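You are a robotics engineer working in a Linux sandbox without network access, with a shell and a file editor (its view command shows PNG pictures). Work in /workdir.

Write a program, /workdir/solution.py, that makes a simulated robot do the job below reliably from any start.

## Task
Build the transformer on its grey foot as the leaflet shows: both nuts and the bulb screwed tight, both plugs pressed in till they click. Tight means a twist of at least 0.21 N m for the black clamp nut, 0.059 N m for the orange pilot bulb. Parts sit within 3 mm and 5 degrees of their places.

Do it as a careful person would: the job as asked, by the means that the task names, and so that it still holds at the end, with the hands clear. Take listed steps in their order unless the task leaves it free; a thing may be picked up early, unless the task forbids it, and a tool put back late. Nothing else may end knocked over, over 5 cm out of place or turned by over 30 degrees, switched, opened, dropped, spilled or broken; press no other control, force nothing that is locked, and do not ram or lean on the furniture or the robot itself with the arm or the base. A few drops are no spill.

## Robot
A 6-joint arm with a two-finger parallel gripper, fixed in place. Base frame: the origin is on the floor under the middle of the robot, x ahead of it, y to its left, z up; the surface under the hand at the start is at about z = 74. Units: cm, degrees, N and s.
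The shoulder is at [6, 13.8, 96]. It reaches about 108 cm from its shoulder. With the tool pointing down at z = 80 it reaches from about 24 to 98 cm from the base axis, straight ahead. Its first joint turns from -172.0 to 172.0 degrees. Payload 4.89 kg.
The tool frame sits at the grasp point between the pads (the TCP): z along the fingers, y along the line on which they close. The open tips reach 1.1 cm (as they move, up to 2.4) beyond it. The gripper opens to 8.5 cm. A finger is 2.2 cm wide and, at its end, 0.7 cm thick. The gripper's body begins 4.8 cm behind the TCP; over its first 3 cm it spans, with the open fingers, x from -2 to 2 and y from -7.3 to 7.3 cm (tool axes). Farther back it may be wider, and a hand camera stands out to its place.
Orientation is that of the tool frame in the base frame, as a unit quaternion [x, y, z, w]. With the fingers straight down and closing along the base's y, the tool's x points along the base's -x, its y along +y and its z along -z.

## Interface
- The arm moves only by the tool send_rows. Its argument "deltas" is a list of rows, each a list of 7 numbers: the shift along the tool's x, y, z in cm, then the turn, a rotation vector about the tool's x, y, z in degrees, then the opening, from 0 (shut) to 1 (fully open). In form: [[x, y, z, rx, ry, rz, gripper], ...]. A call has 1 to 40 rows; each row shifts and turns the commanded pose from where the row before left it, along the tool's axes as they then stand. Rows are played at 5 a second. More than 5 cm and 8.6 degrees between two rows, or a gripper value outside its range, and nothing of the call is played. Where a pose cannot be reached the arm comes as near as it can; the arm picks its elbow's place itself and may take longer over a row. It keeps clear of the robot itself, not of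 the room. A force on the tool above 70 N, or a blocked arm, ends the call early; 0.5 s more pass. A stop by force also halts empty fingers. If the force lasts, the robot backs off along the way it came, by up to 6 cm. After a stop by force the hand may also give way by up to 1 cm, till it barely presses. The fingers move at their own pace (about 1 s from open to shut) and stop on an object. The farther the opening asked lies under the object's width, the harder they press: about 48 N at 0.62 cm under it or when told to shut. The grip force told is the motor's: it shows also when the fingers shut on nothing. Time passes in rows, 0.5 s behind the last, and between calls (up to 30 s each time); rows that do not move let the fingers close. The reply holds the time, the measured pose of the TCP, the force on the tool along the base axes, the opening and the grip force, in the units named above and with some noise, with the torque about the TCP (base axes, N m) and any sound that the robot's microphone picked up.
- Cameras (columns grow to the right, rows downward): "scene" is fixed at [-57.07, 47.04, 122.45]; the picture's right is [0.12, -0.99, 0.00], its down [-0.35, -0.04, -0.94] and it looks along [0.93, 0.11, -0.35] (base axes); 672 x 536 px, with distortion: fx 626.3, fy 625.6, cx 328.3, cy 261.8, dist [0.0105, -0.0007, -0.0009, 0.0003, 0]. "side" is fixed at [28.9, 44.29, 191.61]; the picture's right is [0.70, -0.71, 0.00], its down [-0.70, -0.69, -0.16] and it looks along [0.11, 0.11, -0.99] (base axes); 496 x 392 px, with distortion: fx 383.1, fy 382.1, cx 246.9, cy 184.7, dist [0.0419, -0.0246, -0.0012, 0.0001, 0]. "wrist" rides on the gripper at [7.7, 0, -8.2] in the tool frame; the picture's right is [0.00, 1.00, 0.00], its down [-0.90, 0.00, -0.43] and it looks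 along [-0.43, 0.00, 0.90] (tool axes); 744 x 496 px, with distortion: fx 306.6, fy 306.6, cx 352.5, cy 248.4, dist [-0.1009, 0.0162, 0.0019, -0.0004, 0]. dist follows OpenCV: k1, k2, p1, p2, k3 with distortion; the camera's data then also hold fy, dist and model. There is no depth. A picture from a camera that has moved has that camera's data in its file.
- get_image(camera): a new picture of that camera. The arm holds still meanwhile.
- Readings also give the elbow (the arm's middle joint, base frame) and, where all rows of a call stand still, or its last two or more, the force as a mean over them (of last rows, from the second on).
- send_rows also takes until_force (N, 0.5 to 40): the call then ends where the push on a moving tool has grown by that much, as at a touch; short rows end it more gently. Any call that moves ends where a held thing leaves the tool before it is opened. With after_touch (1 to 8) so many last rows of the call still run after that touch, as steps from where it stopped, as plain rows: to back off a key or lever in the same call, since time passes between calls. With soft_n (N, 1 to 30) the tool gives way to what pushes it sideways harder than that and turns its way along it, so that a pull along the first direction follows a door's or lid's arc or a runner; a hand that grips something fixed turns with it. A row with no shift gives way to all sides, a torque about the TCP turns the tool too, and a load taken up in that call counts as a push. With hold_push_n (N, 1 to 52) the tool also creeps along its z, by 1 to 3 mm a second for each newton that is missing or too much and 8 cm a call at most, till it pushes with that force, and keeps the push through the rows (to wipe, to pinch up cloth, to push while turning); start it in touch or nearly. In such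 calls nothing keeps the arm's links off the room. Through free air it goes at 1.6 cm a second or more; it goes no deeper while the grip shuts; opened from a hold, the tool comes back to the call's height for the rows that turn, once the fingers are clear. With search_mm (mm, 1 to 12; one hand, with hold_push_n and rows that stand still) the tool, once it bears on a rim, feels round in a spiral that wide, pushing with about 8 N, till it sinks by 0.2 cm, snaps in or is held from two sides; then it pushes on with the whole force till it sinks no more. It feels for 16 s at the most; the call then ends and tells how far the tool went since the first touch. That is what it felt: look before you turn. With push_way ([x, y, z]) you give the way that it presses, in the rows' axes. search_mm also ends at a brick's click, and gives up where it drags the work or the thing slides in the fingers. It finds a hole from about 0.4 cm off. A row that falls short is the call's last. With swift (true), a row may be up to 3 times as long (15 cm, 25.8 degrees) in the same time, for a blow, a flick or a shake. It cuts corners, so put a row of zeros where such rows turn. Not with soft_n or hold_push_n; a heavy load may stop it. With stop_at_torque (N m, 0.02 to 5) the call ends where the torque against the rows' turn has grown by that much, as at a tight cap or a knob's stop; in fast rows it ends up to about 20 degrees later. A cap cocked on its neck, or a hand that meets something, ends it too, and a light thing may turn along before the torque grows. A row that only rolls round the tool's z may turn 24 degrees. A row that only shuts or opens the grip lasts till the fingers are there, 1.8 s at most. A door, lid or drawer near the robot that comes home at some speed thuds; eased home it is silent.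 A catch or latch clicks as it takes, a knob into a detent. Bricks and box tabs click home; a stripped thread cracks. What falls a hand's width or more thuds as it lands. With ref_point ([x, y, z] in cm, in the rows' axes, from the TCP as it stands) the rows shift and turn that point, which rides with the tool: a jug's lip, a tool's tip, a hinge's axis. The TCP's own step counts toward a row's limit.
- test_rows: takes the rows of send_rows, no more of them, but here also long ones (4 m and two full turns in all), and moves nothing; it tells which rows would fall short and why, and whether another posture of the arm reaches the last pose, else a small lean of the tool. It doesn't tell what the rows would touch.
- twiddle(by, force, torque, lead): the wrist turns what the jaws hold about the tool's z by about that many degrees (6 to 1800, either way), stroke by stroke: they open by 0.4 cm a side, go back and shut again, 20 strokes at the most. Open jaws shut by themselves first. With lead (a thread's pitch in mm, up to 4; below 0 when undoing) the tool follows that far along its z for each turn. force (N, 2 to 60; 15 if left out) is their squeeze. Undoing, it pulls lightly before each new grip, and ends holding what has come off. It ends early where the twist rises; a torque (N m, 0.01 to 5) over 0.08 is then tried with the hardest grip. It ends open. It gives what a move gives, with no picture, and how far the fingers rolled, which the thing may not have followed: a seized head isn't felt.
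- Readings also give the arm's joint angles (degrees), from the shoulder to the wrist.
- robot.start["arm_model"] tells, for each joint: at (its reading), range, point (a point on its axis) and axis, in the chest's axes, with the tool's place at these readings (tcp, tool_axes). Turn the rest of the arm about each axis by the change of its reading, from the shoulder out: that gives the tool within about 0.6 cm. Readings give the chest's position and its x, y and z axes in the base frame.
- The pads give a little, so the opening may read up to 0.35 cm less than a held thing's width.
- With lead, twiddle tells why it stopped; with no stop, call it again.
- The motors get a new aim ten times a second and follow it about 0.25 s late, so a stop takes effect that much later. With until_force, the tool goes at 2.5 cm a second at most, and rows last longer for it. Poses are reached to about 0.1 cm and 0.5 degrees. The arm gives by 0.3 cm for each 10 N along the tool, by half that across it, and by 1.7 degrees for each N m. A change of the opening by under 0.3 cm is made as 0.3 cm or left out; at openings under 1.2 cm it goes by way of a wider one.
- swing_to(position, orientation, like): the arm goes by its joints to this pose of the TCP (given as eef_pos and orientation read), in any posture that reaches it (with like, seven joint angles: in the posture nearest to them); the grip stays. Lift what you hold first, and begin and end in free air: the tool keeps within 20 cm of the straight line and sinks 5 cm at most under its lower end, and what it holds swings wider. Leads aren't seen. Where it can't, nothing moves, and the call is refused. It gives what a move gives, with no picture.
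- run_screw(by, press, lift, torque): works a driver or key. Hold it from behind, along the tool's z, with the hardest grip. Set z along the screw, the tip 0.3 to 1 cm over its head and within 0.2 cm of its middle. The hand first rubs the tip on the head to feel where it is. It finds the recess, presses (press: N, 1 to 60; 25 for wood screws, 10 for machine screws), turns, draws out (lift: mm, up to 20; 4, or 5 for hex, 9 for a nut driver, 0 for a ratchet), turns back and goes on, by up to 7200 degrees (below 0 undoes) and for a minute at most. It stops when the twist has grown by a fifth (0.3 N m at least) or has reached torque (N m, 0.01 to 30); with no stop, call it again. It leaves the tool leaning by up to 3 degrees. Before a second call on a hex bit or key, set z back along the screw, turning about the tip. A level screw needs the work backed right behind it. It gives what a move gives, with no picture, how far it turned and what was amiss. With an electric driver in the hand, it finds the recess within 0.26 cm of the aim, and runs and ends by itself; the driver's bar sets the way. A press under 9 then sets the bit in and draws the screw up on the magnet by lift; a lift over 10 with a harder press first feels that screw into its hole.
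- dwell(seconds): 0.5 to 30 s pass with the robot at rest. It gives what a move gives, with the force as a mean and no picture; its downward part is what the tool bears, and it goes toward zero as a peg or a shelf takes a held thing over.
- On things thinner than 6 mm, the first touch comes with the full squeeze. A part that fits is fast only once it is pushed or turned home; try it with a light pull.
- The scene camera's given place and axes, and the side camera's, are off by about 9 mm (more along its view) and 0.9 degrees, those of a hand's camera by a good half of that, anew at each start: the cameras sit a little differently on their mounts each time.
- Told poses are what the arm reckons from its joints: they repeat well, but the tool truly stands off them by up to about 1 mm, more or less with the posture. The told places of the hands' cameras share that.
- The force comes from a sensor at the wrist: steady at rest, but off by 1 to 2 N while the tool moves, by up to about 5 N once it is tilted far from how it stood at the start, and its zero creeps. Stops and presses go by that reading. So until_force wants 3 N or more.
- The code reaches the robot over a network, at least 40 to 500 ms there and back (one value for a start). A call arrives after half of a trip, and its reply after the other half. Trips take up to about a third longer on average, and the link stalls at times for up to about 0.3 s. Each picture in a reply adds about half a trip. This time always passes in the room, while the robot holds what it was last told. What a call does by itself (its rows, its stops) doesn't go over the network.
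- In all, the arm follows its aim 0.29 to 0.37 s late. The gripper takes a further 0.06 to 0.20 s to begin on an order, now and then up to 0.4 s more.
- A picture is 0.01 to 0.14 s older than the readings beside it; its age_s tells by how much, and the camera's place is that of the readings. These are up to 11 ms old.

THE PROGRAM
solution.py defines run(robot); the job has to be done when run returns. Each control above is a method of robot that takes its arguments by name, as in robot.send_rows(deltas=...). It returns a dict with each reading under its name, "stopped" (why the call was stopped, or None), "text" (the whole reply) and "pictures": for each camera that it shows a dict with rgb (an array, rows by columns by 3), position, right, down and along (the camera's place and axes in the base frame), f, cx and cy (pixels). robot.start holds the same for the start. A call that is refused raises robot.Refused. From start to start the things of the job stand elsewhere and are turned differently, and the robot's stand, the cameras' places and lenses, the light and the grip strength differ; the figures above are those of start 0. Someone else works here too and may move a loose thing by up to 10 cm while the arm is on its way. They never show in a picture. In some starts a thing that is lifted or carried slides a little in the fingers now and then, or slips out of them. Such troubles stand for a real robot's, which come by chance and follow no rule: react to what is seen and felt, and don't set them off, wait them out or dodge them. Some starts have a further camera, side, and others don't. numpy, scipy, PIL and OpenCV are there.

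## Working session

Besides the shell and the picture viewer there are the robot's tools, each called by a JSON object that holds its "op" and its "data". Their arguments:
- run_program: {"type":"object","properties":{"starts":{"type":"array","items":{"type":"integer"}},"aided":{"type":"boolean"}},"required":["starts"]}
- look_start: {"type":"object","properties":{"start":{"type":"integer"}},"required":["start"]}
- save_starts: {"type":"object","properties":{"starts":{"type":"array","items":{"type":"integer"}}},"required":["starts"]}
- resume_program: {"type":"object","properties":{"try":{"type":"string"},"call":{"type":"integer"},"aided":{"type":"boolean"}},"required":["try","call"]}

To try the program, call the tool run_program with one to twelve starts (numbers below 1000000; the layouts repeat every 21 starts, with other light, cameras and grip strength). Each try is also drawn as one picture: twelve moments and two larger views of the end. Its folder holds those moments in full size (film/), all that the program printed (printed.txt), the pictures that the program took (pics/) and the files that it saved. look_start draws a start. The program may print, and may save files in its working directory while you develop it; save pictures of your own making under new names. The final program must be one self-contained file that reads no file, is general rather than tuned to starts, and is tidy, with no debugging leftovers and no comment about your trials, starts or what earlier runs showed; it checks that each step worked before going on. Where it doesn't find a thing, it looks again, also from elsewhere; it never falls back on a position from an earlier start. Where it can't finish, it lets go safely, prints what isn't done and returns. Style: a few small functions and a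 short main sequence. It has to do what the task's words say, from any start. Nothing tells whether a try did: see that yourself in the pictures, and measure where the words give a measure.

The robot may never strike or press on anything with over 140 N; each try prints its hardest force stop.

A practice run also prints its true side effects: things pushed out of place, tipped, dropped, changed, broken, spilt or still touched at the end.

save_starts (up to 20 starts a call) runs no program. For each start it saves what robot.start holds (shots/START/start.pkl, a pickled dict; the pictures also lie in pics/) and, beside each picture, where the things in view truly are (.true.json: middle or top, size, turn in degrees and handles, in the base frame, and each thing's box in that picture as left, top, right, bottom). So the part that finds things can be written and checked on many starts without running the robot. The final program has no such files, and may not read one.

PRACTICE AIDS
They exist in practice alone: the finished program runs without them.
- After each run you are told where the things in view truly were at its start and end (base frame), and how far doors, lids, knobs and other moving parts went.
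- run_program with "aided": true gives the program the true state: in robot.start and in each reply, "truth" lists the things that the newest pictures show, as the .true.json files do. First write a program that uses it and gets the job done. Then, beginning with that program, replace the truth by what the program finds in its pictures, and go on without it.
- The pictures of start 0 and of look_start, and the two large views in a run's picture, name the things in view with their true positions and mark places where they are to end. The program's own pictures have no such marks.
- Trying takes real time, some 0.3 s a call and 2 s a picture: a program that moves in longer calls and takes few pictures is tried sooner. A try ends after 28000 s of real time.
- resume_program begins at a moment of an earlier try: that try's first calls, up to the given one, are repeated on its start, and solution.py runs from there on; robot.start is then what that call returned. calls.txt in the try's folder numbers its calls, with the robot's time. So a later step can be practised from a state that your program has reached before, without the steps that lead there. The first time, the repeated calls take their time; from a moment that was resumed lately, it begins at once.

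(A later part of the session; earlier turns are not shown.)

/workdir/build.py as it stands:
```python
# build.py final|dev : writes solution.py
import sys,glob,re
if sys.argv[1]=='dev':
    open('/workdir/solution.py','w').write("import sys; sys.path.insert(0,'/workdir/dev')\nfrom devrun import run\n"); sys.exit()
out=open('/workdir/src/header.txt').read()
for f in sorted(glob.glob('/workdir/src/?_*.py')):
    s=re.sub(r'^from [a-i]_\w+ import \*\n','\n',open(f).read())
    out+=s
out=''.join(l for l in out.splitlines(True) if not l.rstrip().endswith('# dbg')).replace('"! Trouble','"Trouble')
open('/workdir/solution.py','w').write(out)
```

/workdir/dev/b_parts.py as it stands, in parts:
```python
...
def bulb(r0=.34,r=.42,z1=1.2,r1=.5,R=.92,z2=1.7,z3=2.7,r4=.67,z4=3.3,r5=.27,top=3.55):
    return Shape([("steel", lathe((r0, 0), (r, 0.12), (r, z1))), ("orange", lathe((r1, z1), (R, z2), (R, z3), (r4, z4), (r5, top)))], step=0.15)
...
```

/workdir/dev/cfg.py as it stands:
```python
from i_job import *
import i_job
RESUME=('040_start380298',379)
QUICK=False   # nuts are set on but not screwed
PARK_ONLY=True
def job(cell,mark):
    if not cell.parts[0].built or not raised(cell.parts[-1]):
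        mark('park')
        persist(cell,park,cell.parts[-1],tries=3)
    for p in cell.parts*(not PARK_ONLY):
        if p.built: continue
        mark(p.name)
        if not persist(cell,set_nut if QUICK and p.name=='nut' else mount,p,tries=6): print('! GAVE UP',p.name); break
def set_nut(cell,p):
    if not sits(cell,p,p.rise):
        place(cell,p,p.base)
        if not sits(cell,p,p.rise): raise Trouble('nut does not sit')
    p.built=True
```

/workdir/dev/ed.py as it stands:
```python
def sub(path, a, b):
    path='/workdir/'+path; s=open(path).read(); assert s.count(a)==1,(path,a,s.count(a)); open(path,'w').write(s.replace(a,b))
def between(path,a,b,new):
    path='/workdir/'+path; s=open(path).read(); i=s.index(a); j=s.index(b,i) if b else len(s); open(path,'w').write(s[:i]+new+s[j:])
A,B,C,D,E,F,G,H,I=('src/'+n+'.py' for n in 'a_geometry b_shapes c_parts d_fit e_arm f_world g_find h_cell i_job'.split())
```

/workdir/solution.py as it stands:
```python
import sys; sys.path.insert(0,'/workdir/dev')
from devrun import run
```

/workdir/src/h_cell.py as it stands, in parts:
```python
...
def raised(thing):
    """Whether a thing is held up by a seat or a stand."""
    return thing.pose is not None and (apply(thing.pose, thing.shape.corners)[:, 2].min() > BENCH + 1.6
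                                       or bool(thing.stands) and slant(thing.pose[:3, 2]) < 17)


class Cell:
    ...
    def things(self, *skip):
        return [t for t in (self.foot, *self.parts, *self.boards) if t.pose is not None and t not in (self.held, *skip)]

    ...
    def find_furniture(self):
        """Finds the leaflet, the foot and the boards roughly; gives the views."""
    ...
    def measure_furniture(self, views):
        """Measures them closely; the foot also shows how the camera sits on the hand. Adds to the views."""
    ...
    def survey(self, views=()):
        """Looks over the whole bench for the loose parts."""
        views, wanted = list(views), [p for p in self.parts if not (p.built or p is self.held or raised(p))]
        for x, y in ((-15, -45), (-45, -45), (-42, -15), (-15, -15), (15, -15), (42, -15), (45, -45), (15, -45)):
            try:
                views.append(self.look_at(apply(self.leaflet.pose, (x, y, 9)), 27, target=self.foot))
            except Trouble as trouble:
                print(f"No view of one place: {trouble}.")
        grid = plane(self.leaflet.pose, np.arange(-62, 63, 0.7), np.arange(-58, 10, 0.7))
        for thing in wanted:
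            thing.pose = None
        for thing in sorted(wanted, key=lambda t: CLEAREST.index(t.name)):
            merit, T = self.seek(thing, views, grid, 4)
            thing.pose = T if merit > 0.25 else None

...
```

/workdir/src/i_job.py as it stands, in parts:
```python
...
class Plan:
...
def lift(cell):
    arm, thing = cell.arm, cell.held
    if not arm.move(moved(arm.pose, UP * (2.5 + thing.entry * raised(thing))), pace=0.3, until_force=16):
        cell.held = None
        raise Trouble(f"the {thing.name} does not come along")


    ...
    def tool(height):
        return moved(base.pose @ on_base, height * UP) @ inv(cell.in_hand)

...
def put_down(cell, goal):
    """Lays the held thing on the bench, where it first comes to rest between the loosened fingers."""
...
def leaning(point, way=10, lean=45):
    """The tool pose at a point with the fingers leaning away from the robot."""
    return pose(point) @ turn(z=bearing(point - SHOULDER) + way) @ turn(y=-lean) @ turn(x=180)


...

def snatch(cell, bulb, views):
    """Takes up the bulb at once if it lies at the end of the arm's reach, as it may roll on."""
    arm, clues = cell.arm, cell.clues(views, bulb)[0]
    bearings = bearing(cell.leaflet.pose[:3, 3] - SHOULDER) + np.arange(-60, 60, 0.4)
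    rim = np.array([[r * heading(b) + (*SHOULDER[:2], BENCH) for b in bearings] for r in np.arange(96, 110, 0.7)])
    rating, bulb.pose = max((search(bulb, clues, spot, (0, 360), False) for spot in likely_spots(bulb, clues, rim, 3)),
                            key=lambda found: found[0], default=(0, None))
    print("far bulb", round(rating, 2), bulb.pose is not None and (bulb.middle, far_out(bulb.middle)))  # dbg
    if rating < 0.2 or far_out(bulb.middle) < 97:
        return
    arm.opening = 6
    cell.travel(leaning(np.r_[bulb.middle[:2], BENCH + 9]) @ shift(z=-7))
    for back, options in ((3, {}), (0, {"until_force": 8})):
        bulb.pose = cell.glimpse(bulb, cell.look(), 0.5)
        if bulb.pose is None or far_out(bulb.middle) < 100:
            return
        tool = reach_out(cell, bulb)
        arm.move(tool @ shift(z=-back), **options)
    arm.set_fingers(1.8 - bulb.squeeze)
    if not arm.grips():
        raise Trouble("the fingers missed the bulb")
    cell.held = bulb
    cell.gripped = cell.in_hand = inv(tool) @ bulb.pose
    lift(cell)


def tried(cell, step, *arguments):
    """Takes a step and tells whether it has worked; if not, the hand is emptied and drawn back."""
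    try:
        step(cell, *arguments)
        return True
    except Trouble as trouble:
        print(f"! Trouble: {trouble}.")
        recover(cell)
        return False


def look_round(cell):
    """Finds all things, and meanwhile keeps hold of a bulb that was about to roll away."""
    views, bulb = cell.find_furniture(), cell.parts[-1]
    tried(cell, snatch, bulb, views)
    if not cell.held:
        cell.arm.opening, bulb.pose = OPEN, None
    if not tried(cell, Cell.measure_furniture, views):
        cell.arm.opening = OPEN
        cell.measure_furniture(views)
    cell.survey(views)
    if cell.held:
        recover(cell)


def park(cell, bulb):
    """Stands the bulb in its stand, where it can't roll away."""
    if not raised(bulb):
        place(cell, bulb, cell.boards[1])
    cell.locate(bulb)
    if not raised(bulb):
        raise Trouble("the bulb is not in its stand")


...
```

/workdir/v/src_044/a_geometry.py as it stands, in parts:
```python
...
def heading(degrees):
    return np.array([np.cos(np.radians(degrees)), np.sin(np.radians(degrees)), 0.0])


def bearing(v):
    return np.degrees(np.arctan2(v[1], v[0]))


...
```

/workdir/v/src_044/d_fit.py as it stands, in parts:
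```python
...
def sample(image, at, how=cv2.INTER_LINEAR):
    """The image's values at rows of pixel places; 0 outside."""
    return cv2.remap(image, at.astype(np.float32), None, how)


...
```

```bash
cd /workdir; for s in 218264 311189 338279 331433 899504 599456 711596 574319; do echo == $s; grep -v "^   ledge" runs/047_start$s/log.txt | cut -c1-230 | awk '/far bulb/{f=1} f{print; n++} /p=3[0-9]\.|p=4[0-9]\./{if(f&&n>1)exit}' | grep -v " pic " | sed 's/ F=.* w=/ w=/' | grep -v glimpse; grep -n -B2 "held thing left" runs/047_start$s/log.txt | grep -v " pic " | sed 's/ F=.* w=/ w=/' | cut -c1-170 | grep -v Trouble; done
```

```text
== 218264
far bulb 0.19 (array([74.87, 76.23, 75.67]), np.float64(102.73617798703252))
  #7 17s 10  p=35.86 54.42 97.91 w=8.51/0  
== 311189
far bulb 0.51 (array([75.  , 77.15, 74.8 ]), np.float64(103.50362756082157))
  #7 21s 24  p=72.45 72.87 87.85 w=6.03/0  
   reach 107.8 [78.04 80.16 74.89] 0.4 (3, 0)
  #9 24s 4  p=76.26 77.17 78.12 w=6.03/0 q3=30.6/30.6  
   reach 107.9 [78.35 80.03 74.89] 0.25 (3, 0)
  #11 27s 2 until_force=8 p=77.76 79.06 76.36 w=6.03/0 q3=8.4/8.1  {'the forearm leant on something, up to 7 N': ''}
  #12 29s 2  p=77.77 79.06 76.38 w=3.49/37 q3=8.4/8.0  
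  #13 32s 3 until_force=16 p=77.80 79.06 78.87 w=3.49/37 q3=13.8/13.3  
  #14 36s 15  p=35.58 59.87 98.11 w=3.44/37  
== 338279
far bulb 0.41 (array([74.78, 76.07, 74.92]), np.float64(102.55311084809692))
  #7 21s 23  p=72.17 71.81 87.72 w=6.03/0  
   reach 107.8 [77.54 80.62 74.89] 0.4 (3, 0)
  #9 24s 4  p=75.83 77.58 78.19 w=6.03/0 q3=30.5/30.5  
   reach 107.7 [77.89 80.18 74.89] 0.4 (3, 0)
  #11 27s 2 until_force=8 p=77.55 79.27 76.51 w=6.03/0 q3=8.6/8.7  {'the forearm leant on something, up to 15 N': ''}
  #12 29s 2  p=77.56 79.27 76.54 w=3.41/42 q3=8.6/8.7  {'the forearm leant on something, up to 7 N': ''}
  #13 31s 3 until_force=16 p=77.53 79.30 78.91 w=3.41/42 q3=13.9/13.7  {'the forearm leant on something, up to 7 N': ''}
  #14 35s 15  p=35.72 58.87 98.01 w=3.41/42  
== 331433
far bulb 0.61 (array([75.39, 78.43, 74.84]), np.float64(104.72145544448271))
  #7 21s 23  p=72.77 74.33 88.23 w=6.05/0  
   reach 107.6 [78.14 79.82 74.89] 0.4 (2, 0)
  #9 24s 4  p=76.41 77.11 78.40 w=6.05/0 q3=29.6/29.6  
   reach 107.8 [78.52 79.72 74.89] 0.4 (3, 0)
  #11 27s 2 until_force=8 p=78.00 78.95 76.41 w=6.05/0 q3=6.6/6.6  {'the forearm leant on something, up to 6 N': ''}
  #12 29s 2  p=78.01 78.95 76.42 w=3.53/41 q3=6.7/6.4  
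  #13 31s 3 until_force=16 p=78.02 78.96 78.94 w=3.53/41 q3=12.8/12.5  
  #14 35s 15  p=35.54 60.19 97.95 w=3.48/40  
25-  #20 45s 10  p=32.14 50.70 87.59 w=3.36/41  
27:  #22 48s 18  p=34.72 54.11 86.23 w=1.51/0 stopped in row 6: the held thing left the tool 
== 899504
far bulb 0.42 (array([75.32, 77.12, 74.7 ]), np.float64(103.69714607989263))
  #7 20s 24  p=72.84 72.90 88.06 w=6.04/0  
   reach 107.4 [77.78 79.84 74.89] 0.4 (2, 0)
  #9 23s 4  p=76.10 77.28 78.42 w=6.04/0 q3=30.2/30.0  
   reach 107.6 [78.15 79.86 74.89] 0.4 (2, 0)
  #11 26s 2 until_force=8 p=77.72 79.10 76.69 w=6.04/0 q3=5.1/5.8  {'the forearm leant on something, up to 9 N': ''}
  #12 28s 2  p=77.70 79.09 76.55 w=3.51/49 q3=5.7/5.5  {'the forearm leant on something, up to 11 N': ''}
  #13 30s 3 until_force=16 p=77.74 79.11 79.02 w=3.51/49 q3=11.2/10.9  
  #14 34s 16  p=35.41 59.80 97.90 w=3.51/49  
25-  #20 44s 10  p=31.98 50.37 87.67 w=3.51/49  
27:  #22 48s 18  p=35.62 57.16 89.85 w=1.48/0 stopped in row 16: the held thing left the tool {'heard': 'thud'}
== 599456
far bulb 0.56 (array([76.38, 78.03, 74.7 ]), np.float64(105.0788815757507))
  #7 21s 24  p=73.81 73.75 88.07 w=6.04/0  
   reach 107.3 [77.55 79.9  74.89] 0.4 (1, 0)
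  #9 24s 4  p=76.12 77.47 78.58 w=6.04/0 q3=28.1/27.9  
   reach 107.5 [78.05 79.76 74.89] 0.4 (2, 0)
  #11 27s 2 until_force=8 p=77.70 79.08 76.66 w=6.04/0 q3=5.5/6.2  {'the forearm leant on something, up to 11 N': ''}
  #12 29s 2  p=77.71 79.11 76.69 w=3.46/41 q3=5.6/6.0  {'the forearm leant on something, up to 8 N': ''}
  #13 31s 3 until_force=16 p=77.71 79.13 79.04 w=3.46/41 q3=11.4/11.2  
  #14 35s 15  p=36.09 60.25 98.04 w=3.46/41  
== 711596
far bulb 0.57 (array([76.02, 78.74, 74.74]), np.float64(105.36689201305583))
  #7 19s 23  p=73.28 74.61 87.91 w=6.04/0  
   reach 106.9 [77.34 79.62 74.89] 0.4 (1, 0)
  #9 22s 4  p=75.72 77.04 78.58 w=6.04/0 q3=31.1/31.1  
   reach 107.1 [77.68 79.57 74.89] 0.4 (1, 0)
  #11 24s 2 until_force=8 p=77.34 78.91 76.47 w=6.04/0 q3=8.6/8.3  {'the forearm leant on something, up to 7 N': ''}
  #12 26s 2  p=77.32 78.92 76.52 w=3.43/49 q3=8.7/8.4  
  #13 28s 3 until_force=16 p=77.32 78.91 79.04 w=3.43/49 q3=12.8/12.8  
  #14 31s 15  p=40.85 65.33 99.46 w=1.56/0 stopped in row 11: the held thing left the tool {'heard': 'thud, thud'}
17-  #12 26s 2  p=77.32 78.92 76.52 w=3.43/49 q3=8.7/8.4  
18-  #13 28s 3 until_force=16 p=77.32 78.91 79.04 w=3.43/49 q3=12.8/12.8  
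19:  #14 31s 15  p=40.85 65.33 99.46 w=1.56/0 stopped in row 11: the held thing left the tool {'heard': 'thud, thud'}
== 574319
far bulb 0.47 (array([76.93, 79.17, 74.79]), np.float64(106.29579889991965))
  #7 19s 23  p=74.43 74.90 88.03 w=6.03/0  
   reach 106.5 [76.92 79.48 74.89] 0.4 (0, 0)
  #9 21s 4  p=75.51 77.11 78.63 w=6.03/0 q3=29.7/29.7  
   reach 106.7 [77.18 79.47 74.89] 0.4 (0, 0)
  #11 24s 2 until_force=8 p=76.90 78.91 76.59 w=6.03/0 q3=8.3/8.1  
  #12 26s 2  p=76.86 78.98 76.63 w=3.39/44 q3=8.0/7.7  
  #13 28s 3 until_force=16 p=76.85 78.97 79.11 w=3.39/44 q3=11.9/11.9  
  #14 32s 15  p=36.71 61.19 98.06 w=3.39/43  
```

```bash
cd /workdir/dev && cat > t.py <<'E'
from ed import *
between(I,'    cell.held = bulb\n    cell.gripped','def tried(','''    cell.held, cell.in_hand = bulb, inv(tool) @ bulb.pose
    lift(cell)
    put_down(cell, leaning(tool[:3, 3] - 9 * heading(bearing(tool[:3, 3] - SHOULDER)), lean=30) @ cell.in_hand)


''')
sub(I,'def snatch(cell, bulb, views):\n    """Takes up the bulb at once if it lies at the end of the arm\'s reach, as it may roll on."""',
 'def fetch_far_bulb(cell, bulb, views):\n    """Brings the bulb nearer at once if it lies at the end of the arm\'s reach, as it may roll on."""')
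sub(I,'if rating < 0.2 or','if rating < 0.15 or')
between(I,'def look_round(','def park(','''def look_round(cell):
    """Finds all things."""
    views = cell.find_furniture()
    tried(cell, fetch_far_bulb, cell.parts[-1], views)
    cell.arm.opening = OPEN
    cell.measure_furniture(views)
    cell.parts[-1].pose = None
    cell.survey(views)


''')
sub(H,'if not (p.built or p is self.held or raised(p))]','if not (p.built or raised(p))]')
E
python t.py; cd ..; diff v/src_044/h_cell.py src/h_cell.py; python - <<'E'
import random
R=random.SystemRandom()
print([s-(s%21)+11 for s in R.sample(range(1000,10**6-30),8)])
E
```

```text
111c111
<         """Finds the leaflet, the foot and the boards; the foot also shows how the camera sits on the hand."""
---
>         """Finds the leaflet, the foot and the boards roughly; gives the views."""
120c120
<                 break
---
>                 return views
123a124,126
> 
>     def measure_furniture(self, views):
>         """Measures them closely; the foot also shows how the camera sits on the hand. Adds to the views."""
142d144
<         return views
160c162
<         views, wanted = list(views), [p for p in self.parts if not p.built and not raised(p)]
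---
>         views, wanted = list(views), [p for p in self.parts if not (p.built or raised(p))]
189c191
<     def glimpse(self, bulb, view):
---
>     def glimpse(self, bulb, view, least=0.25):
193c195,196
<         if merit < 0.25 or slant(T[:3, 2]) < 45:
---
>         print("   glimpse", round(merit, 2))  # dbg
>         if merit < least or slant(T[:3, 2]) < 45:
[950786, 692003, 542231, 521693, 588074, 447374, 329396, 361358]
```

{"op": "run_program", "data": {"starts": [950786,692003,542231,521693,588074,447374,329396,361358]}}

```text
start 950786: the program ran to its end; ended at 303 s after 120 calls; force stops 0; side effects: none; picture: runs/048_start950786/film.png
truly, at the start (base frame, cm): transformer foot middle [35.8, 57.5, 81.3], turned -68.0 degrees; iron core middle [6.9, 45.2, 78.8], turned -3.0 degrees; blue coil middle [-9.8, 39.3, 77.1], turned 38.0 degrees; red coil middle [63.5, 63.8, 77.5], turned 116.0 degrees; iron yoke middle [26.4, 37.1, 75.0], turned 158.0 degrees; rubber saddle middle [16.2, 54.1, 75.2], turned 37.0 degrees; clamp bar middle [2.7, 69.6, 76.2], turned -1.0 degrees; black clamp nut middle [81.7, 48.3, 75.7], turned -16.0 degrees; black clamp nut middle [73.5, 60.7, 75.7], turned -151.0 degrees; yellow link plug middle [78.1, 46.5, 75.8], turned 21.0 degrees; white bulb holder middle [69.9, 50.9, 75.8], turned -151.0 degrees; orange pilot bulb middle [74.2, 78.2, 74.9], turned 77.0 degrees; left transformer parts board middle [2.5, 57.6, 74.8], turned -1.0 degrees
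truly, at the end (base frame, cm): transformer foot middle [35.8, 57.5, 81.3], turned -68.0 degrees; iron core middle [6.9, 45.2, 78.8], turned -3.0 degrees; blue coil middle [-9.8, 39.3, 77.1], turned 38.0 degrees; red coil middle [64.0, 64.9, 77.5], turned 111.0 degrees; iron yoke middle [26.4, 37.1, 75.0], turned 158.0 degrees; rubber saddle middle [16.2, 54.1, 75.2], turned 37.0 degrees; clamp bar middle [2.7, 69.6, 76.2], turned -1.0 degrees; black clamp nut middle [81.7, 48.3, 75.7], turned -16.0 degrees; black clamp nut middle [73.5, 60.7, 75.7], turned -151.0 degrees; yellow link plug middle [78.1, 46.5, 75.8], turned 21.0 degrees; white bulb holder middle [69.9, 50.9, 75.8], turned -151.0 degrees; orange pilot bulb middle [77.1, 53.9, 76.7], turned -10.0 degrees; right transformer parts board middle [68.6, 58.3, 75.2], turned 12.0 degrees

start 692003: the program ran to its end; ended at 274 s after 120 calls; force stops 0; side effects: none; picture: runs/048_start692003/film.png
truly, at the start (base frame, cm): transformer foot middle [35.8, 57.5, 81.3], turned -68.0 degrees; iron core middle [6.9, 45.2, 78.8], turned -3.0 degrees; blue coil middle [-9.8, 39.3, 77.1], turned 38.0 degrees; red coil middle [63.5, 63.8, 77.5], turned 116.0 degrees; iron yoke middle [26.4, 37.1, 75.0], turned 158.0 degrees; rubber saddle middle [16.2, 54.1, 75.2], turned 37.0 degrees; clamp bar middle [2.7, 69.6, 76.2], turned -1.0 degrees; black clamp nut middle [81.7, 48.3, 75.7], turned -16.0 degrees; black clamp nut middle [73.5, 60.7, 75.7], turned -151.0 degrees; yellow link plug middle [78.1, 46.5, 75.8], turned 21.0 degrees; white bulb holder middle [69.9, 50.9, 75.8], turned -151.0 degrees; orange pilot bulb middle [74.2, 78.2, 74.9], turned 77.0 degrees; left transformer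 parts board middle [2.5, 57.6, 74.8], turned -1.0 degrees
truly, at the end (base frame, cm): transformer foot middle [35.8, 57.5, 81.3], turned -68.0 degrees; iron core middle [6.9, 45.2, 78.8], turned -3.0 degrees; blue coil middle [-9.8, 39.3, 77.1], turned 38.0 degrees; red coil middle [63.6, 64.0, 77.5], turned 115.0 degrees; iron yoke middle [26.4, 37.1, 75.0], turned 158.0 degrees; rubber saddle middle [16.2, 54.1, 75.2], turned 37.0 degrees; clamp bar middle [2.7, 69.6, 76.2], turned -1.0 degrees; black clamp nut middle [81.7, 48.3, 75.7], turned -16.0 degrees; black clamp nut middle [73.5, 60.7, 75.7], turned -151.0 degrees; yellow link plug middle [78.1, 46.5, 75.8], turned 21.0 degrees; white bulb holder middle [69.9, 50.9, 75.8], turned -151.0 degrees; orange pilot bulb middle [79.1, 80.3, 74.9], turned -79.0 degrees; right transformer parts board middle [68.6, 58.3, 75.2], turned 12.0 degrees; transformer leaflet middle [38.0, 83.1, 87.3], turned 0.0 degrees
! Trouble: the fingers missed the bulb.
! Trouble: there is no way to take the bulb.
! Trouble: there is no way to take the bulb.
! Trouble: there is no way to take the bulb.

start 542231: the program ran to its end; ended at 231 s after 92 calls; force stops 0; side effects: none; picture: runs/048_start542231/film.png
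truly, at the start (base frame, cm): transformer foot middle [35.8, 57.5, 81.3], turned -68.0 degrees; iron core middle [6.9, 45.2, 78.8], turned -3.0 degrees; blue coil middle [-9.8, 39.3, 77.1], turned 38.0 degrees; red coil middle [63.5, 63.8, 77.5], turned 116.0 degrees; iron yoke middle [26.4, 37.1, 75.0], turned 158.0 degrees; rubber saddle middle [16.2, 54.1, 75.2], turned 37.0 degrees; clamp bar middle [2.7, 69.6, 76.2], turned -1.0 degrees; black clamp nut middle [81.7, 48.3, 75.7], turned -16.0 degrees; black clamp nut middle [73.5, 60.7, 75.7], turned -151.0 degrees; yellow link plug middle [78.1, 46.5, 75.8], turned 21.0 degrees; white bulb holder middle [69.9, 50.9, 75.8], turned -151.0 degrees; orange pilot bulb middle [74.2, 78.2, 74.9], turned 77.0 degrees
truly, at the end (base frame, cm): transformer foot middle [35.8, 57.5, 81.3], turned -68.0 degrees; iron core middle [6.9, 45.2, 78.8], turned -3.0 degrees; blue coil middle [-9.8, 39.3, 77.1], turned 38.0 degrees; red coil middle [63.6, 64.2, 77.5], turned 114.0 degrees; iron yoke middle [26.4, 37.1, 75.0], turned 158.0 degrees; rubber saddle middle [16.2, 54.1, 75.2], turned 37.0 degrees; clamp bar middle [2.7, 69.6, 76.2], turned -1.0 degrees; black clamp nut middle [81.6, 48.2, 75.7], turned -16.0 degrees; black clamp nut middle [73.5, 60.6, 75.7], turned -151.0 degrees; yellow link plug middle [78.0, 46.4, 75.8], turned 21.0 degrees; white bulb holder middle [69.8, 50.8, 75.8], turned -151.0 degrees; orange pilot bulb middle [77.0, 53.8, 76.7], turned -127.0 degrees; right transformer parts board middle [68.5, 58.3, 75.2], turned 11.0 degrees

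start 521693: the program ran to its end; ended at 233 s after 94 calls; force stops 0; side effects: none; picture: runs/048_start521693/film.png
truly, at the start (base frame, cm): transformer foot middle [35.8, 57.5, 81.3], turned -68.0 degrees; iron core middle [6.9, 45.2, 78.8], turned -3.0 degrees; blue coil middle [-9.8, 39.3, 77.1], turned 38.0 degrees; red coil middle [63.5, 63.8, 77.5], turned 116.0 degrees; iron yoke middle [26.4, 37.1, 75.0], turned 158.0 degrees; rubber saddle middle [16.2, 54.1, 75.2], turned 37.0 degrees; clamp bar middle [2.7, 69.6, 76.2], turned -1.0 degrees; black clamp nut middle [81.7, 48.3, 75.7], turned -16.0 degrees; black clamp nut middle [73.5, 60.7, 75.7], turned -151.0 degrees; yellow link plug middle [78.1, 46.5, 75.8], turned 21.0 degrees; white bulb holder middle [69.9, 50.9, 75.8], turned -151.0 degrees; orange pilot bulb middle [74.2, 78.2, 74.9], turned 77.0 degrees; left transformer parts board middle [2.5, 57.6, 74.8], turned -1.0 degrees
truly, at the end (base frame, cm): transformer foot middle [35.8, 57.5, 81.3], turned -68.0 degrees; iron core middle [6.9, 45.2, 78.8], turned -3.0 degrees; blue coil middle [-9.8, 39.3, 77.1], turned 38.0 degrees; red coil middle [63.9, 65.3, 77.5], turned 106.0 degrees; iron yoke middle [26.4, 37.1, 75.0], turned 158.0 degrees; rubber saddle middle [16.2, 54.1, 75.2], turned 37.0 degrees; clamp bar middle [2.7, 69.6, 76.2], turned -1.0 degrees; black clamp nut middle [81.7, 48.3, 75.7], turned -16.0 degrees; black clamp nut middle [73.5, 60.7, 75.7], turned -151.0 degrees; yellow link plug middle [78.1, 46.5, 75.8], turned 21.0 degrees; white bulb holder middle [69.8, 50.9, 75.8], turned -151.0 degrees; orange pilot bulb middle [77.1, 53.9, 76.7], turned -133.0 degrees; right transformer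 parts board middle [68.6, 58.4, 75.2], turned 12.0 degrees

start 588074: the program ran to its end; ended at 232 s after 97 calls; force stops 0; side effects: none; picture: runs/048_start588074/film.png
truly, at the start (base frame, cm): transformer foot middle [35.8, 57.5, 81.3], turned -68.0 degrees; iron core middle [6.9, 45.2, 78.8], turned -3.0 degrees; blue coil middle [-9.8, 39.3, 77.1], turned 38.0 degrees; red coil middle [63.5, 63.8, 77.5], turned 116.0 degrees; iron yoke middle [26.4, 37.1, 75.0], turned 158.0 degrees; rubber saddle middle [16.2, 54.1, 75.2], turned 37.0 degrees; clamp bar middle [2.7, 69.6, 76.2], turned -1.0 degrees; black clamp nut middle [81.7, 48.3, 75.7], turned -16.0 degrees; black clamp nut middle [73.5, 60.7, 75.7], turned -151.0 degrees; yellow link plug middle [78.1, 46.5, 75.8], turned 21.0 degrees; white bulb holder middle [69.9, 50.9, 75.8], turned -151.0 degrees; orange pilot bulb middle [74.2, 78.2, 74.9], turned 77.0 degrees; left transformer parts board middle [2.5, 57.6, 74.8], turned -1.0 degrees; transformer leaflet middle [38.0, 83.1, 87.3], turned 0.0 degrees
truly, at the end (base frame, cm): transformer foot middle [35.8, 57.5, 81.3], turned -68.0 degrees; iron core middle [6.9, 45.2, 78.8], turned -3.0 degrees; blue coil middle [-9.8, 39.3, 77.1], turned 38.0 degrees; red coil middle [63.6, 64.1, 77.5], turned 115.0 degrees; iron yoke middle [26.4, 37.1, 75.0], turned 158.0 degrees; rubber saddle middle [16.2, 54.1, 75.2], turned 37.0 degrees; clamp bar middle [2.7, 69.6, 76.2], turned -1.0 degrees; black clamp nut middle [81.7, 48.3, 75.7], turned -16.0 degrees; black clamp nut middle [73.5, 60.6, 75.7], turned -151.0 degrees; yellow link plug middle [78.1, 46.5, 75.8], turned 21.0 degrees; white bulb holder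 middle [69.9, 50.9, 75.8], turned -151.0 degrees; orange pilot bulb middle [77.1, 53.9, 76.7], turned 96.0 degrees; right transformer parts board middle [68.6, 58.3, 75.2], turned 12.0 degrees

start 447374: the program ran to its end; ended at 318 s after 122 calls; force stops 0; side effects: none; picture: runs/048_start447374/film.png
truly, at the start (base frame, cm): transformer foot middle [35.8, 57.5, 81.3], turned -68.0 degrees; iron core middle [6.9, 45.2, 78.8], turned -3.0 degrees; blue coil middle [-9.8, 39.3, 77.1], turned 38.0 degrees; red coil middle [63.5, 63.8, 77.5], turned 116.0 degrees; iron yoke middle [26.4, 37.1, 75.0], turned 158.0 degrees; rubber saddle middle [16.2, 54.1, 75.2], turned 37.0 degrees; clamp bar middle [2.7, 69.6, 76.2], turned -1.0 degrees; black clamp nut middle [81.7, 48.3, 75.7], turned -16.0 degrees; black clamp nut middle [73.5, 60.7, 75.7], turned -151.0 degrees; yellow link plug middle [78.1, 46.5, 75.8], turned 21.0 degrees; white bulb holder middle [69.9, 50.9, 75.8], turned -151.0 degrees; orange pilot bulb middle [74.2, 78.2, 74.9], turned 77.0 degrees; left transformer parts board middle [2.5, 57.6, 74.8], turned -1.0 degrees
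truly, at the end (base frame, cm): transformer foot middle [35.8, 57.5, 81.3], turned -68.0 degrees; iron core middle [6.9, 45.2, 78.8], turned -3.0 degrees; blue coil middle [-9.8, 39.3, 77.1], turned 38.0 degrees; red coil middle [64.0, 64.7, 77.5], turned 113.0 degrees; iron yoke middle [26.4, 37.1, 75.0], turned 158.0 degrees; rubber saddle middle [16.2, 54.1, 75.2], turned 37.0 degrees; clamp bar middle [2.7, 69.6, 76.2], turned -1.0 degrees; black clamp nut middle [81.7, 48.3, 75.7], turned -16.0 degrees; black clamp nut middle [73.5, 60.7, 75.7], turned -151.0 degrees; yellow link plug middle [78.1, 46.5, 75.8], turned 21.0 degrees; white bulb holder middle [69.9, 50.9, 75.8], turned -151.0 degrees; orange pilot bulb middle [77.0, 54.0, 76.7], turned 24.0 degrees; right transformer parts board middle [68.6, 58.3, 75.2], turned 12.0 degrees

start 329396: the program ran to its end; ended at 228 s after 94 calls; force stops 0; side effects: none; picture: runs/048_start329396/film.png
truly, at the start (base frame, cm): transformer foot middle [35.8, 57.5, 81.3], turned -68.0 degrees; iron core middle [6.9, 45.2, 78.8], turned -3.0 degrees; blue coil middle [-9.8, 39.3, 77.1], turned 38.0 degrees; red coil middle [63.5, 63.8, 77.5], turned 116.0 degrees; iron yoke middle [26.4, 37.1, 75.0], turned 158.0 degrees; rubber saddle middle [16.2, 54.1, 75.2], turned 37.0 degrees; clamp bar middle [2.7, 69.6, 76.2], turned -1.0 degrees; black clamp nut middle [81.7, 48.3, 75.7], turned -16.0 degrees; black clamp nut middle [73.5, 60.7, 75.7], turned -151.0 degrees; yellow link plug middle [78.1, 46.5, 75.8], turned 21.0 degrees; white bulb holder middle [69.9, 50.9, 75.8], turned -151.0 degrees; orange pilot bulb middle [74.2, 78.2, 74.9], turned 77.0 degrees; left transformer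 parts board middle [2.5, 57.6, 74.8], turned -1.0 degrees; transformer leaflet middle [38.0, 83.1, 87.3], turned 0.0 degrees
truly, at the end (base frame, cm): transformer foot middle [35.8, 57.5, 81.3], turned -68.0 degrees; iron core middle [6.9, 45.2, 78.8], turned -3.0 degrees; blue coil middle [-9.8, 39.3, 77.1], turned 38.0 degrees; red coil middle [64.1, 65.0, 77.5], turned 112.0 degrees; iron yoke middle [26.4, 37.1, 75.0], turned 158.0 degrees; rubber saddle middle [16.2, 54.1, 75.2], turned 37.0 degrees; clamp bar middle [2.7, 69.6, 76.2], turned -1.0 degrees; black clamp nut middle [81.7, 48.3, 75.7], turned -16.0 degrees; black clamp nut middle [73.5, 60.6, 75.7], turned -151.0 degrees; yellow link plug middle [78.1, 46.5, 75.8], turned 21.0 degrees; white bulb holder middle [69.9, 50.9, 75.8], turned -151.0 degrees; orange pilot bulb middle [77.1, 53.9, 76.7], turned 155.0 degrees; right transformer parts board middle [68.6, 58.3, 75.2], turned 12.0 degrees

start 361358: the program ran to its end; ended at 241 s after 94 calls; force stops 0; side effects: none; picture: runs/048_start361358/film.png
truly, at the start (base frame, cm): transformer foot middle [35.8, 57.5, 81.3], turned -68.0 degrees; iron core middle [6.9, 45.2, 78.8], turned -3.0 degrees; blue coil middle [-9.8, 39.3, 77.1], turned 38.0 degrees; red coil middle [63.5, 63.8, 77.5], turned 116.0 degrees; iron yoke middle [26.4, 37.1, 75.0], turned 158.0 degrees; rubber saddle middle [16.2, 54.1, 75.2], turned 37.0 degrees; clamp bar middle [2.7, 69.6, 76.2], turned -1.0 degrees; black clamp nut middle [81.7, 48.3, 75.7], turned -16.0 degrees; black clamp nut middle [73.5, 60.7, 75.7], turned -151.0 degrees; yellow link plug middle [78.1, 46.5, 75.8], turned 21.0 degrees; white bulb holder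 middle [69.9, 50.9, 75.8], turned -151.0 degrees; orange pilot bulb middle [74.1, 78.2, 74.9], turned 77.0 degrees
truly, at the end (base frame, cm): transformer foot middle [35.8, 57.5, 81.3], turned -68.0 degrees; iron core middle [6.9, 45.2, 78.8], turned -3.0 degrees; blue coil middle [-9.8, 39.3, 77.1], turned 38.0 degrees; red coil middle [63.7, 64.9, 77.5], turned 107.0 degrees; iron yoke middle [26.4, 37.1, 75.0], turned 158.0 degrees; rubber saddle middle [16.2, 54.1, 75.2], turned 37.0 degrees; clamp bar middle [2.7, 69.6, 76.2], turned -1.0 degrees; black clamp nut middle [81.7, 48.3, 75.7], turned -16.0 degrees; black clamp nut middle [73.5, 60.6, 75.7], turned -151.0 degrees; yellow link plug middle [78.1, 46.5, 75.8], turned 21.0 degrees; white bulb holder middle [69.8, 50.9, 75.8], turned -151.0 degrees; orange pilot bulb middle [77.1, 53.9, 76.7], turned -13.0 degrees; right transformer parts board middle [68.6, 58.3, 75.2], turned 12.0 degrees
```

```bash
cd /workdir && for s in 692003 950786 542231 447374; do echo == $s; grep -v "^   ledge" runs/048_start$s/log.txt | cut -c1-230 | awk '/far bulb/{f=1} f{print; n++} /p=3[0-9]\.|p=4[0-9]\./{if(f&&n>1)exit}' | grep -v " pic " | sed 's/ F=.* w=/ w=/' | grep -v glimpse; done; python dev/sum.py 048 | cut -c1-260; grep -c thud runs/048_*/log.txt; grep -oh "leant on something, up to [0-9]* N" runs/048_*/log.txt | sort | uniq -c | sort -k7 -n | tail -3
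```

```text
== 692003
far bulb 0.65 (array([76.16, 78.86, 74.8 ]), np.float64(105.55695655179083))
  #7 18s 23  p=73.72 74.53 87.89 w=6.03/0  
   reach 105.0 [76.97 77.34 74.89] 0.4 (0, 0)
  #9 21s 4  p=75.50 74.94 78.69 w=6.03/0  
   reach 107.3 [77.79 79.72 74.89] 0.4 (2, 0)
  #11 24s 3 until_force=8 p=77.23 78.53 76.80 w=6.03/0 q3=16.5/16.3 stopped in row 3: the arm was blocked {'the forearm leant on something, up to 28 N': ''}
  #12 26s 2  p=77.22 78.53 76.84 w=1.47/0 q3=16.6/16.3  
! Trouble: the fingers missed the bulb.
  #13 27s 2  p=77.22 78.53 76.84 w=1.47/0 q3=16.6/16.3  
  #14 28s 5  p=75.16 75.27 80.10 w=1.47/0  
  #15 30s 3 until_force=25 p=75.18 75.28 81.06 w=1.47/0  
  #16 31s 2 until_force=10 p=75.18 75.28 81.06 w=1.47/0  
  #17 34s 14  p=34.54 59.78 97.89 w=8.49/0  
== 950786
far bulb 0.44 (array([74.69, 77.39, 74.69]), np.float64(103.47966862859026))
  #7 20s 23  p=72.12 73.14 87.91 w=6.05/0  
   reach 107.4 [77.66 79.95 74.89] 0.4 (2, 0)
  #9 22s 4  p=76.10 77.26 78.42 w=6.05/0 q3=30.4/30.3  
   reach 107.6 [78.06 79.85 74.89] 0.4 (2, 0)
  #11 26s 2 until_force=8 p=77.69 79.06 76.40 w=6.05/0 q3=7.1/6.6  {'the forearm leant on something, up to 8 N': ''}
  #12 28s 2  p=77.69 79.07 76.45 w=3.45/46 q3=7.1/6.9  
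  #13 30s 3 until_force=16 p=77.69 79.05 78.95 w=3.45/46 q3=12.4/12.4  
  #14 32s 6  p=71.60 72.44 78.97 w=3.45/45  
  #15 34s 10 until_force=5 p=71.66 72.48 77.76 w=3.45/46 stopped in row 6: touch 
  #16 36s 2  p=71.66 72.47 77.74 w=3.8/0  
  #17 40s dwell seconds=4 p=71.66 72.48 77.74 w=3.8/0  
  #18 42s 2  p=71.66 72.48 77.74 w=4.28/0  
  #19 44s 5  p=70.32 70.35 82.06 w=4.28/0  
  #20 47s 12  p=35.28 60.28 97.75 w=8.47/0  
== 542231
far bulb 0.3 (array([76.54, 78.04, 74.53]), np.float64(105.19401069001522))
  #7 21s 23  p=73.85 73.85 87.82 w=6.05/0  
   reach 106.9 [77.16 79.84 74.89] 0.4 (1, 0)
  #9 24s 4  p=75.75 77.27 78.60 w=6.05/0 q3=30.2/30.1  
   reach 107.3 [77.57 79.88 74.89] 0.4 (1, 0)
  #11 27s 2 until_force=8 p=77.40 79.19 76.72 w=6.05/0 q3=1.9/3.4  {'the forearm leant on something, up to 18 N': ''}
  #12 28s 2  p=77.35 79.26 76.67 w=3.47/39 q3=2.5/3.0  {'the forearm leant on something, up to 19 N': ''}
  #13 31s 3 until_force=16 p=77.29 79.28 79.03 w=3.47/39 q3=10.3/10.0  {'the forearm leant on something, up to 7 N': ''}
  #14 32s 5  p=71.32 72.53 79.05 w=3.47/38  
  #15 34s 10 until_force=5 p=71.34 72.54 77.89 w=3.47/39 stopped in row 6: touch 
  #16 36s 2  p=71.34 72.53 77.89 w=3.81/0  
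  #17 41s dwell seconds=4 p=71.34 72.54 77.90 w=3.81/0  
  #18 42s 2  p=71.34 72.54 77.90 w=4.32/0  
  #19 44s 5  p=70.04 70.36 82.21 w=4.32/0  
  #20 47s 11  p=36.34 60.54 97.81 w=8.53/0  
== 447374
far bulb 0.53 (array([75.46, 78.21, 74.81]), np.float64(104.6027587094021))
  #7 20s 24  p=72.89 74.02 88.09 w=6.05/0  
   reach 107.3 [77.76 79.84 74.89] 0.4 (2, 0)
  #9 23s 4  p=76.14 77.02 78.34 w=6.05/0 q3=30.9/30.9  
   reach 107.5 [78.14 79.75 74.89] 0.4 (2, 0)
  #11 26s 2 until_force=8 p=77.72 78.97 76.62 w=6.05/0 q3=7.5/8.0  {'the forearm leant on something, up to 10 N': ''}
  #12 28s 2  p=77.76 78.97 76.67 w=3.43/38 q3=7.3/7.9  {'the forearm leant on something, up to 10 N': ''}
  #13 30s 3 until_force=16 p=77.75 78.98 78.96 w=3.43/38 q3=12.5/12.2  {'the forearm leant on something, up to 11 N': ''}
  #14 32s 5  p=71.70 72.29 78.98 w=3.43/38  
  #15 34s 10 until_force=5 p=71.69 72.30 77.96 w=3.43/38 stopped in row 6: touch 
  #16 36s 2  p=71.68 72.29 77.96 w=3.73/0  
  #17 41s dwell seconds=4 p=71.68 72.29 77.96 w=3.73/0  
  #18 42s 2  p=71.68 72.29 77.97 w=4.21/0  
  #19 44s 5  p=70.33 70.15 82.30 w=4.21/0  
  #20 48s 12  p=35.60 60.25 98.13 w=8.53/0  
048_start329396: | park@45 BL18 (bulb 0.63 [-2.7  -3.32 -0.45]) W0.71 W0.61 SL60 slid f0.03 | end@94 t=343
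048_start361358: | park@45 BL23 (bulb 0.63 [-0.61 -2.2  -0.08]) W0.81 W0.69 SL60 slid f-0.14 | end@94 t=336
048_start447374: | park@45 (bulb 0.12 [-6.86 10.64 -0.38]) (bulb 0.21 [ 9.06 -6.07 -0.47]) (bulb 0.3 [0.64 0.78 0.13]) BL25 (bulb 0.64 [ 4.11  0.08 -0.1 ]) W0.73 W0.65 SL60 slid f-0.41 | end@122 t=428
048_start521693: | park@45 BL16 (bulb 0.59 [ 4.02  1.31 -0.38]) W0.74 W0.60 SL60 slid f-0.04 | end@94 t=353
048_start542231: | park@45 BL26 SL59 slid f-0.12 | end@92 t=320
048_start588074: | park@45 BL20 (bulb 0.62 [-1.46 -3.1   0.01]) W0.70 W0.60 SL60 f0.03 slid f-0.19 | end@97 t=330
048_start692003:
      [! Trouble: the fingers missed the bulb.] | park@42
      [! Trouble: there is no way to take the bulb.]
      [! Trouble: there is no way to take the bulb.]
      [! Trouble: there is no way to take the bulb.] | end@120 t=371
048_start950786: | park@45 (bulb 0.3 [ 9.27 -6.24 -0.12]) (bulb 0.04 [ 0.01 -1.65  1.42]) (bulb 0.18 [ 9.08 -6.25  0.66]) BL21 (bulb 1.06 [-1.02 -0.64 -0.01]) SL60 f-0.01 low0.6 | end@120 t=396
runs/048_start329396/log.txt:0
runs/048_start361358/log.txt:0
runs/048_start447374/log.txt:0
runs/048_start521693/log.txt:0
runs/048_start542231/log.txt:0
runs/048_start588074/log.txt:0
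runs/048_start692003/log.txt:0
runs/048_start950786/log.txt:0
      1 leant on something, up to 18 N
      1 leant on something, up to 19 N
      1 leant on something, up to 28 N
```

```bash
cd /workdir && sed -i 's/^PARK_ONLY=True/PARK_ONLY=False/' dev/cfg.py && python build.py final && rm -rf v/src_049 && cp -r src v/src_049 && cp solution.py v/final_049.py && python -m py_compile solution.py && wc solution.py && grep -n "print(" solution.py && grep -n "dbg\|open(\|pickle\|truth" solution.py; head -8 solution.py; python -m pyflakes solution.py 2>&1 | head; awk 'length>140' solution.py | wc -l; sed -n '/^def far_out/,$p' solution.py; python - <<'E'
import random,glob
seen={int(d.split('start')[-1]) for d in glob.glob('/workdir/runs/*start*')}
s=random.SystemRandom().sample(range(100,10**6),12); print(s,[x%21 for x in s],[x in seen for x in s])
E
```

```text
 1819 11972 93258 solution.py
1249:                print(f"No view of one place: {trouble}.")
1763:        print(f"Trouble: {trouble}.")
1815:        print(f"Stopped: {error}.")
1819:    print(f"Not mounted: {', '.join(missing)}." if missing else "The transformer is built.")
"""Builds the transformer on its foot.

The hand's camera finds the foot, the boards and the parts by matching their shapes to its pictures. Each part is
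gripped, measured in the fingers, set into its seat by sight and feel, pressed or screwed home, and then checked.
"""
import bisect
import heapq
import itertools
python3.13: No module named pyflakes
6
def far_out(point):
    return np.hypot(*(point - SHOULDER)[:2])


def leaning(point, way=10, lean=45):
    """The tool pose at a point with the fingers leaning away from the robot."""
    return pose(point) @ turn(z=bearing(point - SHOULDER) + way) @ turn(y=-lean) @ turn(x=180)


def reach_out(cell, bulb):
    """The tool pose that brings the finger tips well around a bulb at the end of the arm's reach, leaning no more than that takes."""
    tip, outward = shift(1.1, 0, -1.1 - 0.94 * finger_drop(1.8)), heading(bearing(bulb.middle - SHOULDER))
    for beyond in np.arange(0.4, -1.3, -0.15):
        tools = np.array([leaning(bulb.middle - 0.75 * UP + beyond * outward, way, lean) @ tip
                          for lean in (45, 48, 51, 54) for way in (10, 0, -10, 20, -20)])
        free = np.all([room_for(tools @ shift(z=-back), hand_points(width), cell.obstacles(bulb)) >= -0.5
                       for back, width in ((0, 1.8), (0, 6), (APPROACH, 6))], axis=0)
        if free.any():
            return tools[free.argmax()]
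    raise Trouble("the bulb is out of reach")


def fetch_far_bulb(cell, bulb, views):
    """Brings the bulb nearer at once if it lies at the end of the arm's reach, as it may roll on."""
    arm, clues = cell.arm, cell.clues(views, bulb)[0]
    bearings = bearing(cell.leaflet.pose[:3, 3] - SHOULDER) + np.arange(-60, 60, 0.4)
    rim = np.array([[r * heading(b) + (*SHOULDER[:2], BENCH) for b in bearings] for r in np.arange(96, 110, 0.7)])
    rating, bulb.pose = max((search(bulb, clues, spot, (0, 360), False) for spot in likely_spots(bulb, clues, rim, 3)),
                            key=lambda found: found[0], default=(0, None))
    if rating < 0.15 or far_out(bulb.middle) < 97:
        return
    arm.opening = 6
    cell.travel(leaning(np.r_[bulb.middle[:2], BENCH + 9]) @ shift(z=-7))
    for back, options in ((3, {}), (0, {"until_force": 8})):
        bulb.pose = cell.glimpse(bulb, cell.look(), 0.5)
        if bulb.pose is None or far_out(bulb.middle) < 100:
            return
        tool = reach_out(cell, bulb)
        arm.move(tool @ shift(z=-back), **options)
    arm.set_fingers(1.8 - bulb.squeeze)
    if not arm.grips():
        raise Trouble("the fingers missed the bulb")
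    cell.held, cell.in_hand = bulb, inv(tool) @ bulb.pose
    lift(cell)
    put_down(cell, leaning(tool[:3, 3] - 9 * heading(bearing(tool[:3, 3] - SHOULDER)), lean=30) @ cell.in_hand)


def tried(cell, step, *arguments):
    """Takes a step and tells whether it has worked; if not, the hand is emptied and drawn back."""
    try:
        step(cell, *arguments)
        return True
    except Trouble as trouble:
        print(f"Trouble: {trouble}.")
        recover(cell)
        return False


def look_round(cell):
    """Finds all things."""
    views = cell.find_furniture()
    tried(cell, fetch_far_bulb, cell.parts[-1], views)
    cell.arm.opening = OPEN
    cell.measure_furniture(views)
    cell.parts[-1].pose = None
    cell.survey(views)


def park(cell, bulb):
    """Stands the bulb in its stand, where it can't roll away."""
    if not raised(bulb):
        place(cell, bulb, cell.boards[1])
    cell.locate(bulb)
    if not raised(bulb):
        raise Trouble("the bulb is not in its stand")


def look_anew(cell, thing):
    """After a failure, looks at what may have changed."""
    if thing.failures:
        cell.follow(cell.foot)
        if thing.stands:
            cell.follow(cell.boards[1])
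    if thing.failures in (2, 4):
        cell.survey()


def persist(cell, step, thing, tries=6):
    """Tries a step until it has worked; tells whether it has."""
    for thing.failures in range(tries):
        if tried(cell, look_anew, thing) and tried(cell, step, thing):
            return True
    return False


def run(robot):
    cell = Cell(robot)
    home = cell.arm.pose
    try:
        look_round(cell)
        persist(cell, park, cell.parts[-1], tries=3)
        all(persist(cell, mount, thing) for thing in cell.parts)
        with suppress(Trouble):
            cell.travel(home)
    except Exception as error:
        print(f"Stopped: {error}.")
        with suppress(Trouble):
            recover(cell)
    missing = [part.name for part in cell.parts if not part.built]
    print(f"Not mounted: {', '.join(missing)}." if missing else "The transformer is built.")
[599291, 831618, 504067, 527693, 107514, 841829, 223188, 379936, 982653, 378179, 379526, 159846] [14, 18, 4, 5, 15, 2, 0, 4, 0, 11, 14, 15] [False, False, False, False, False, False, False, False, False, False, False, False]
```

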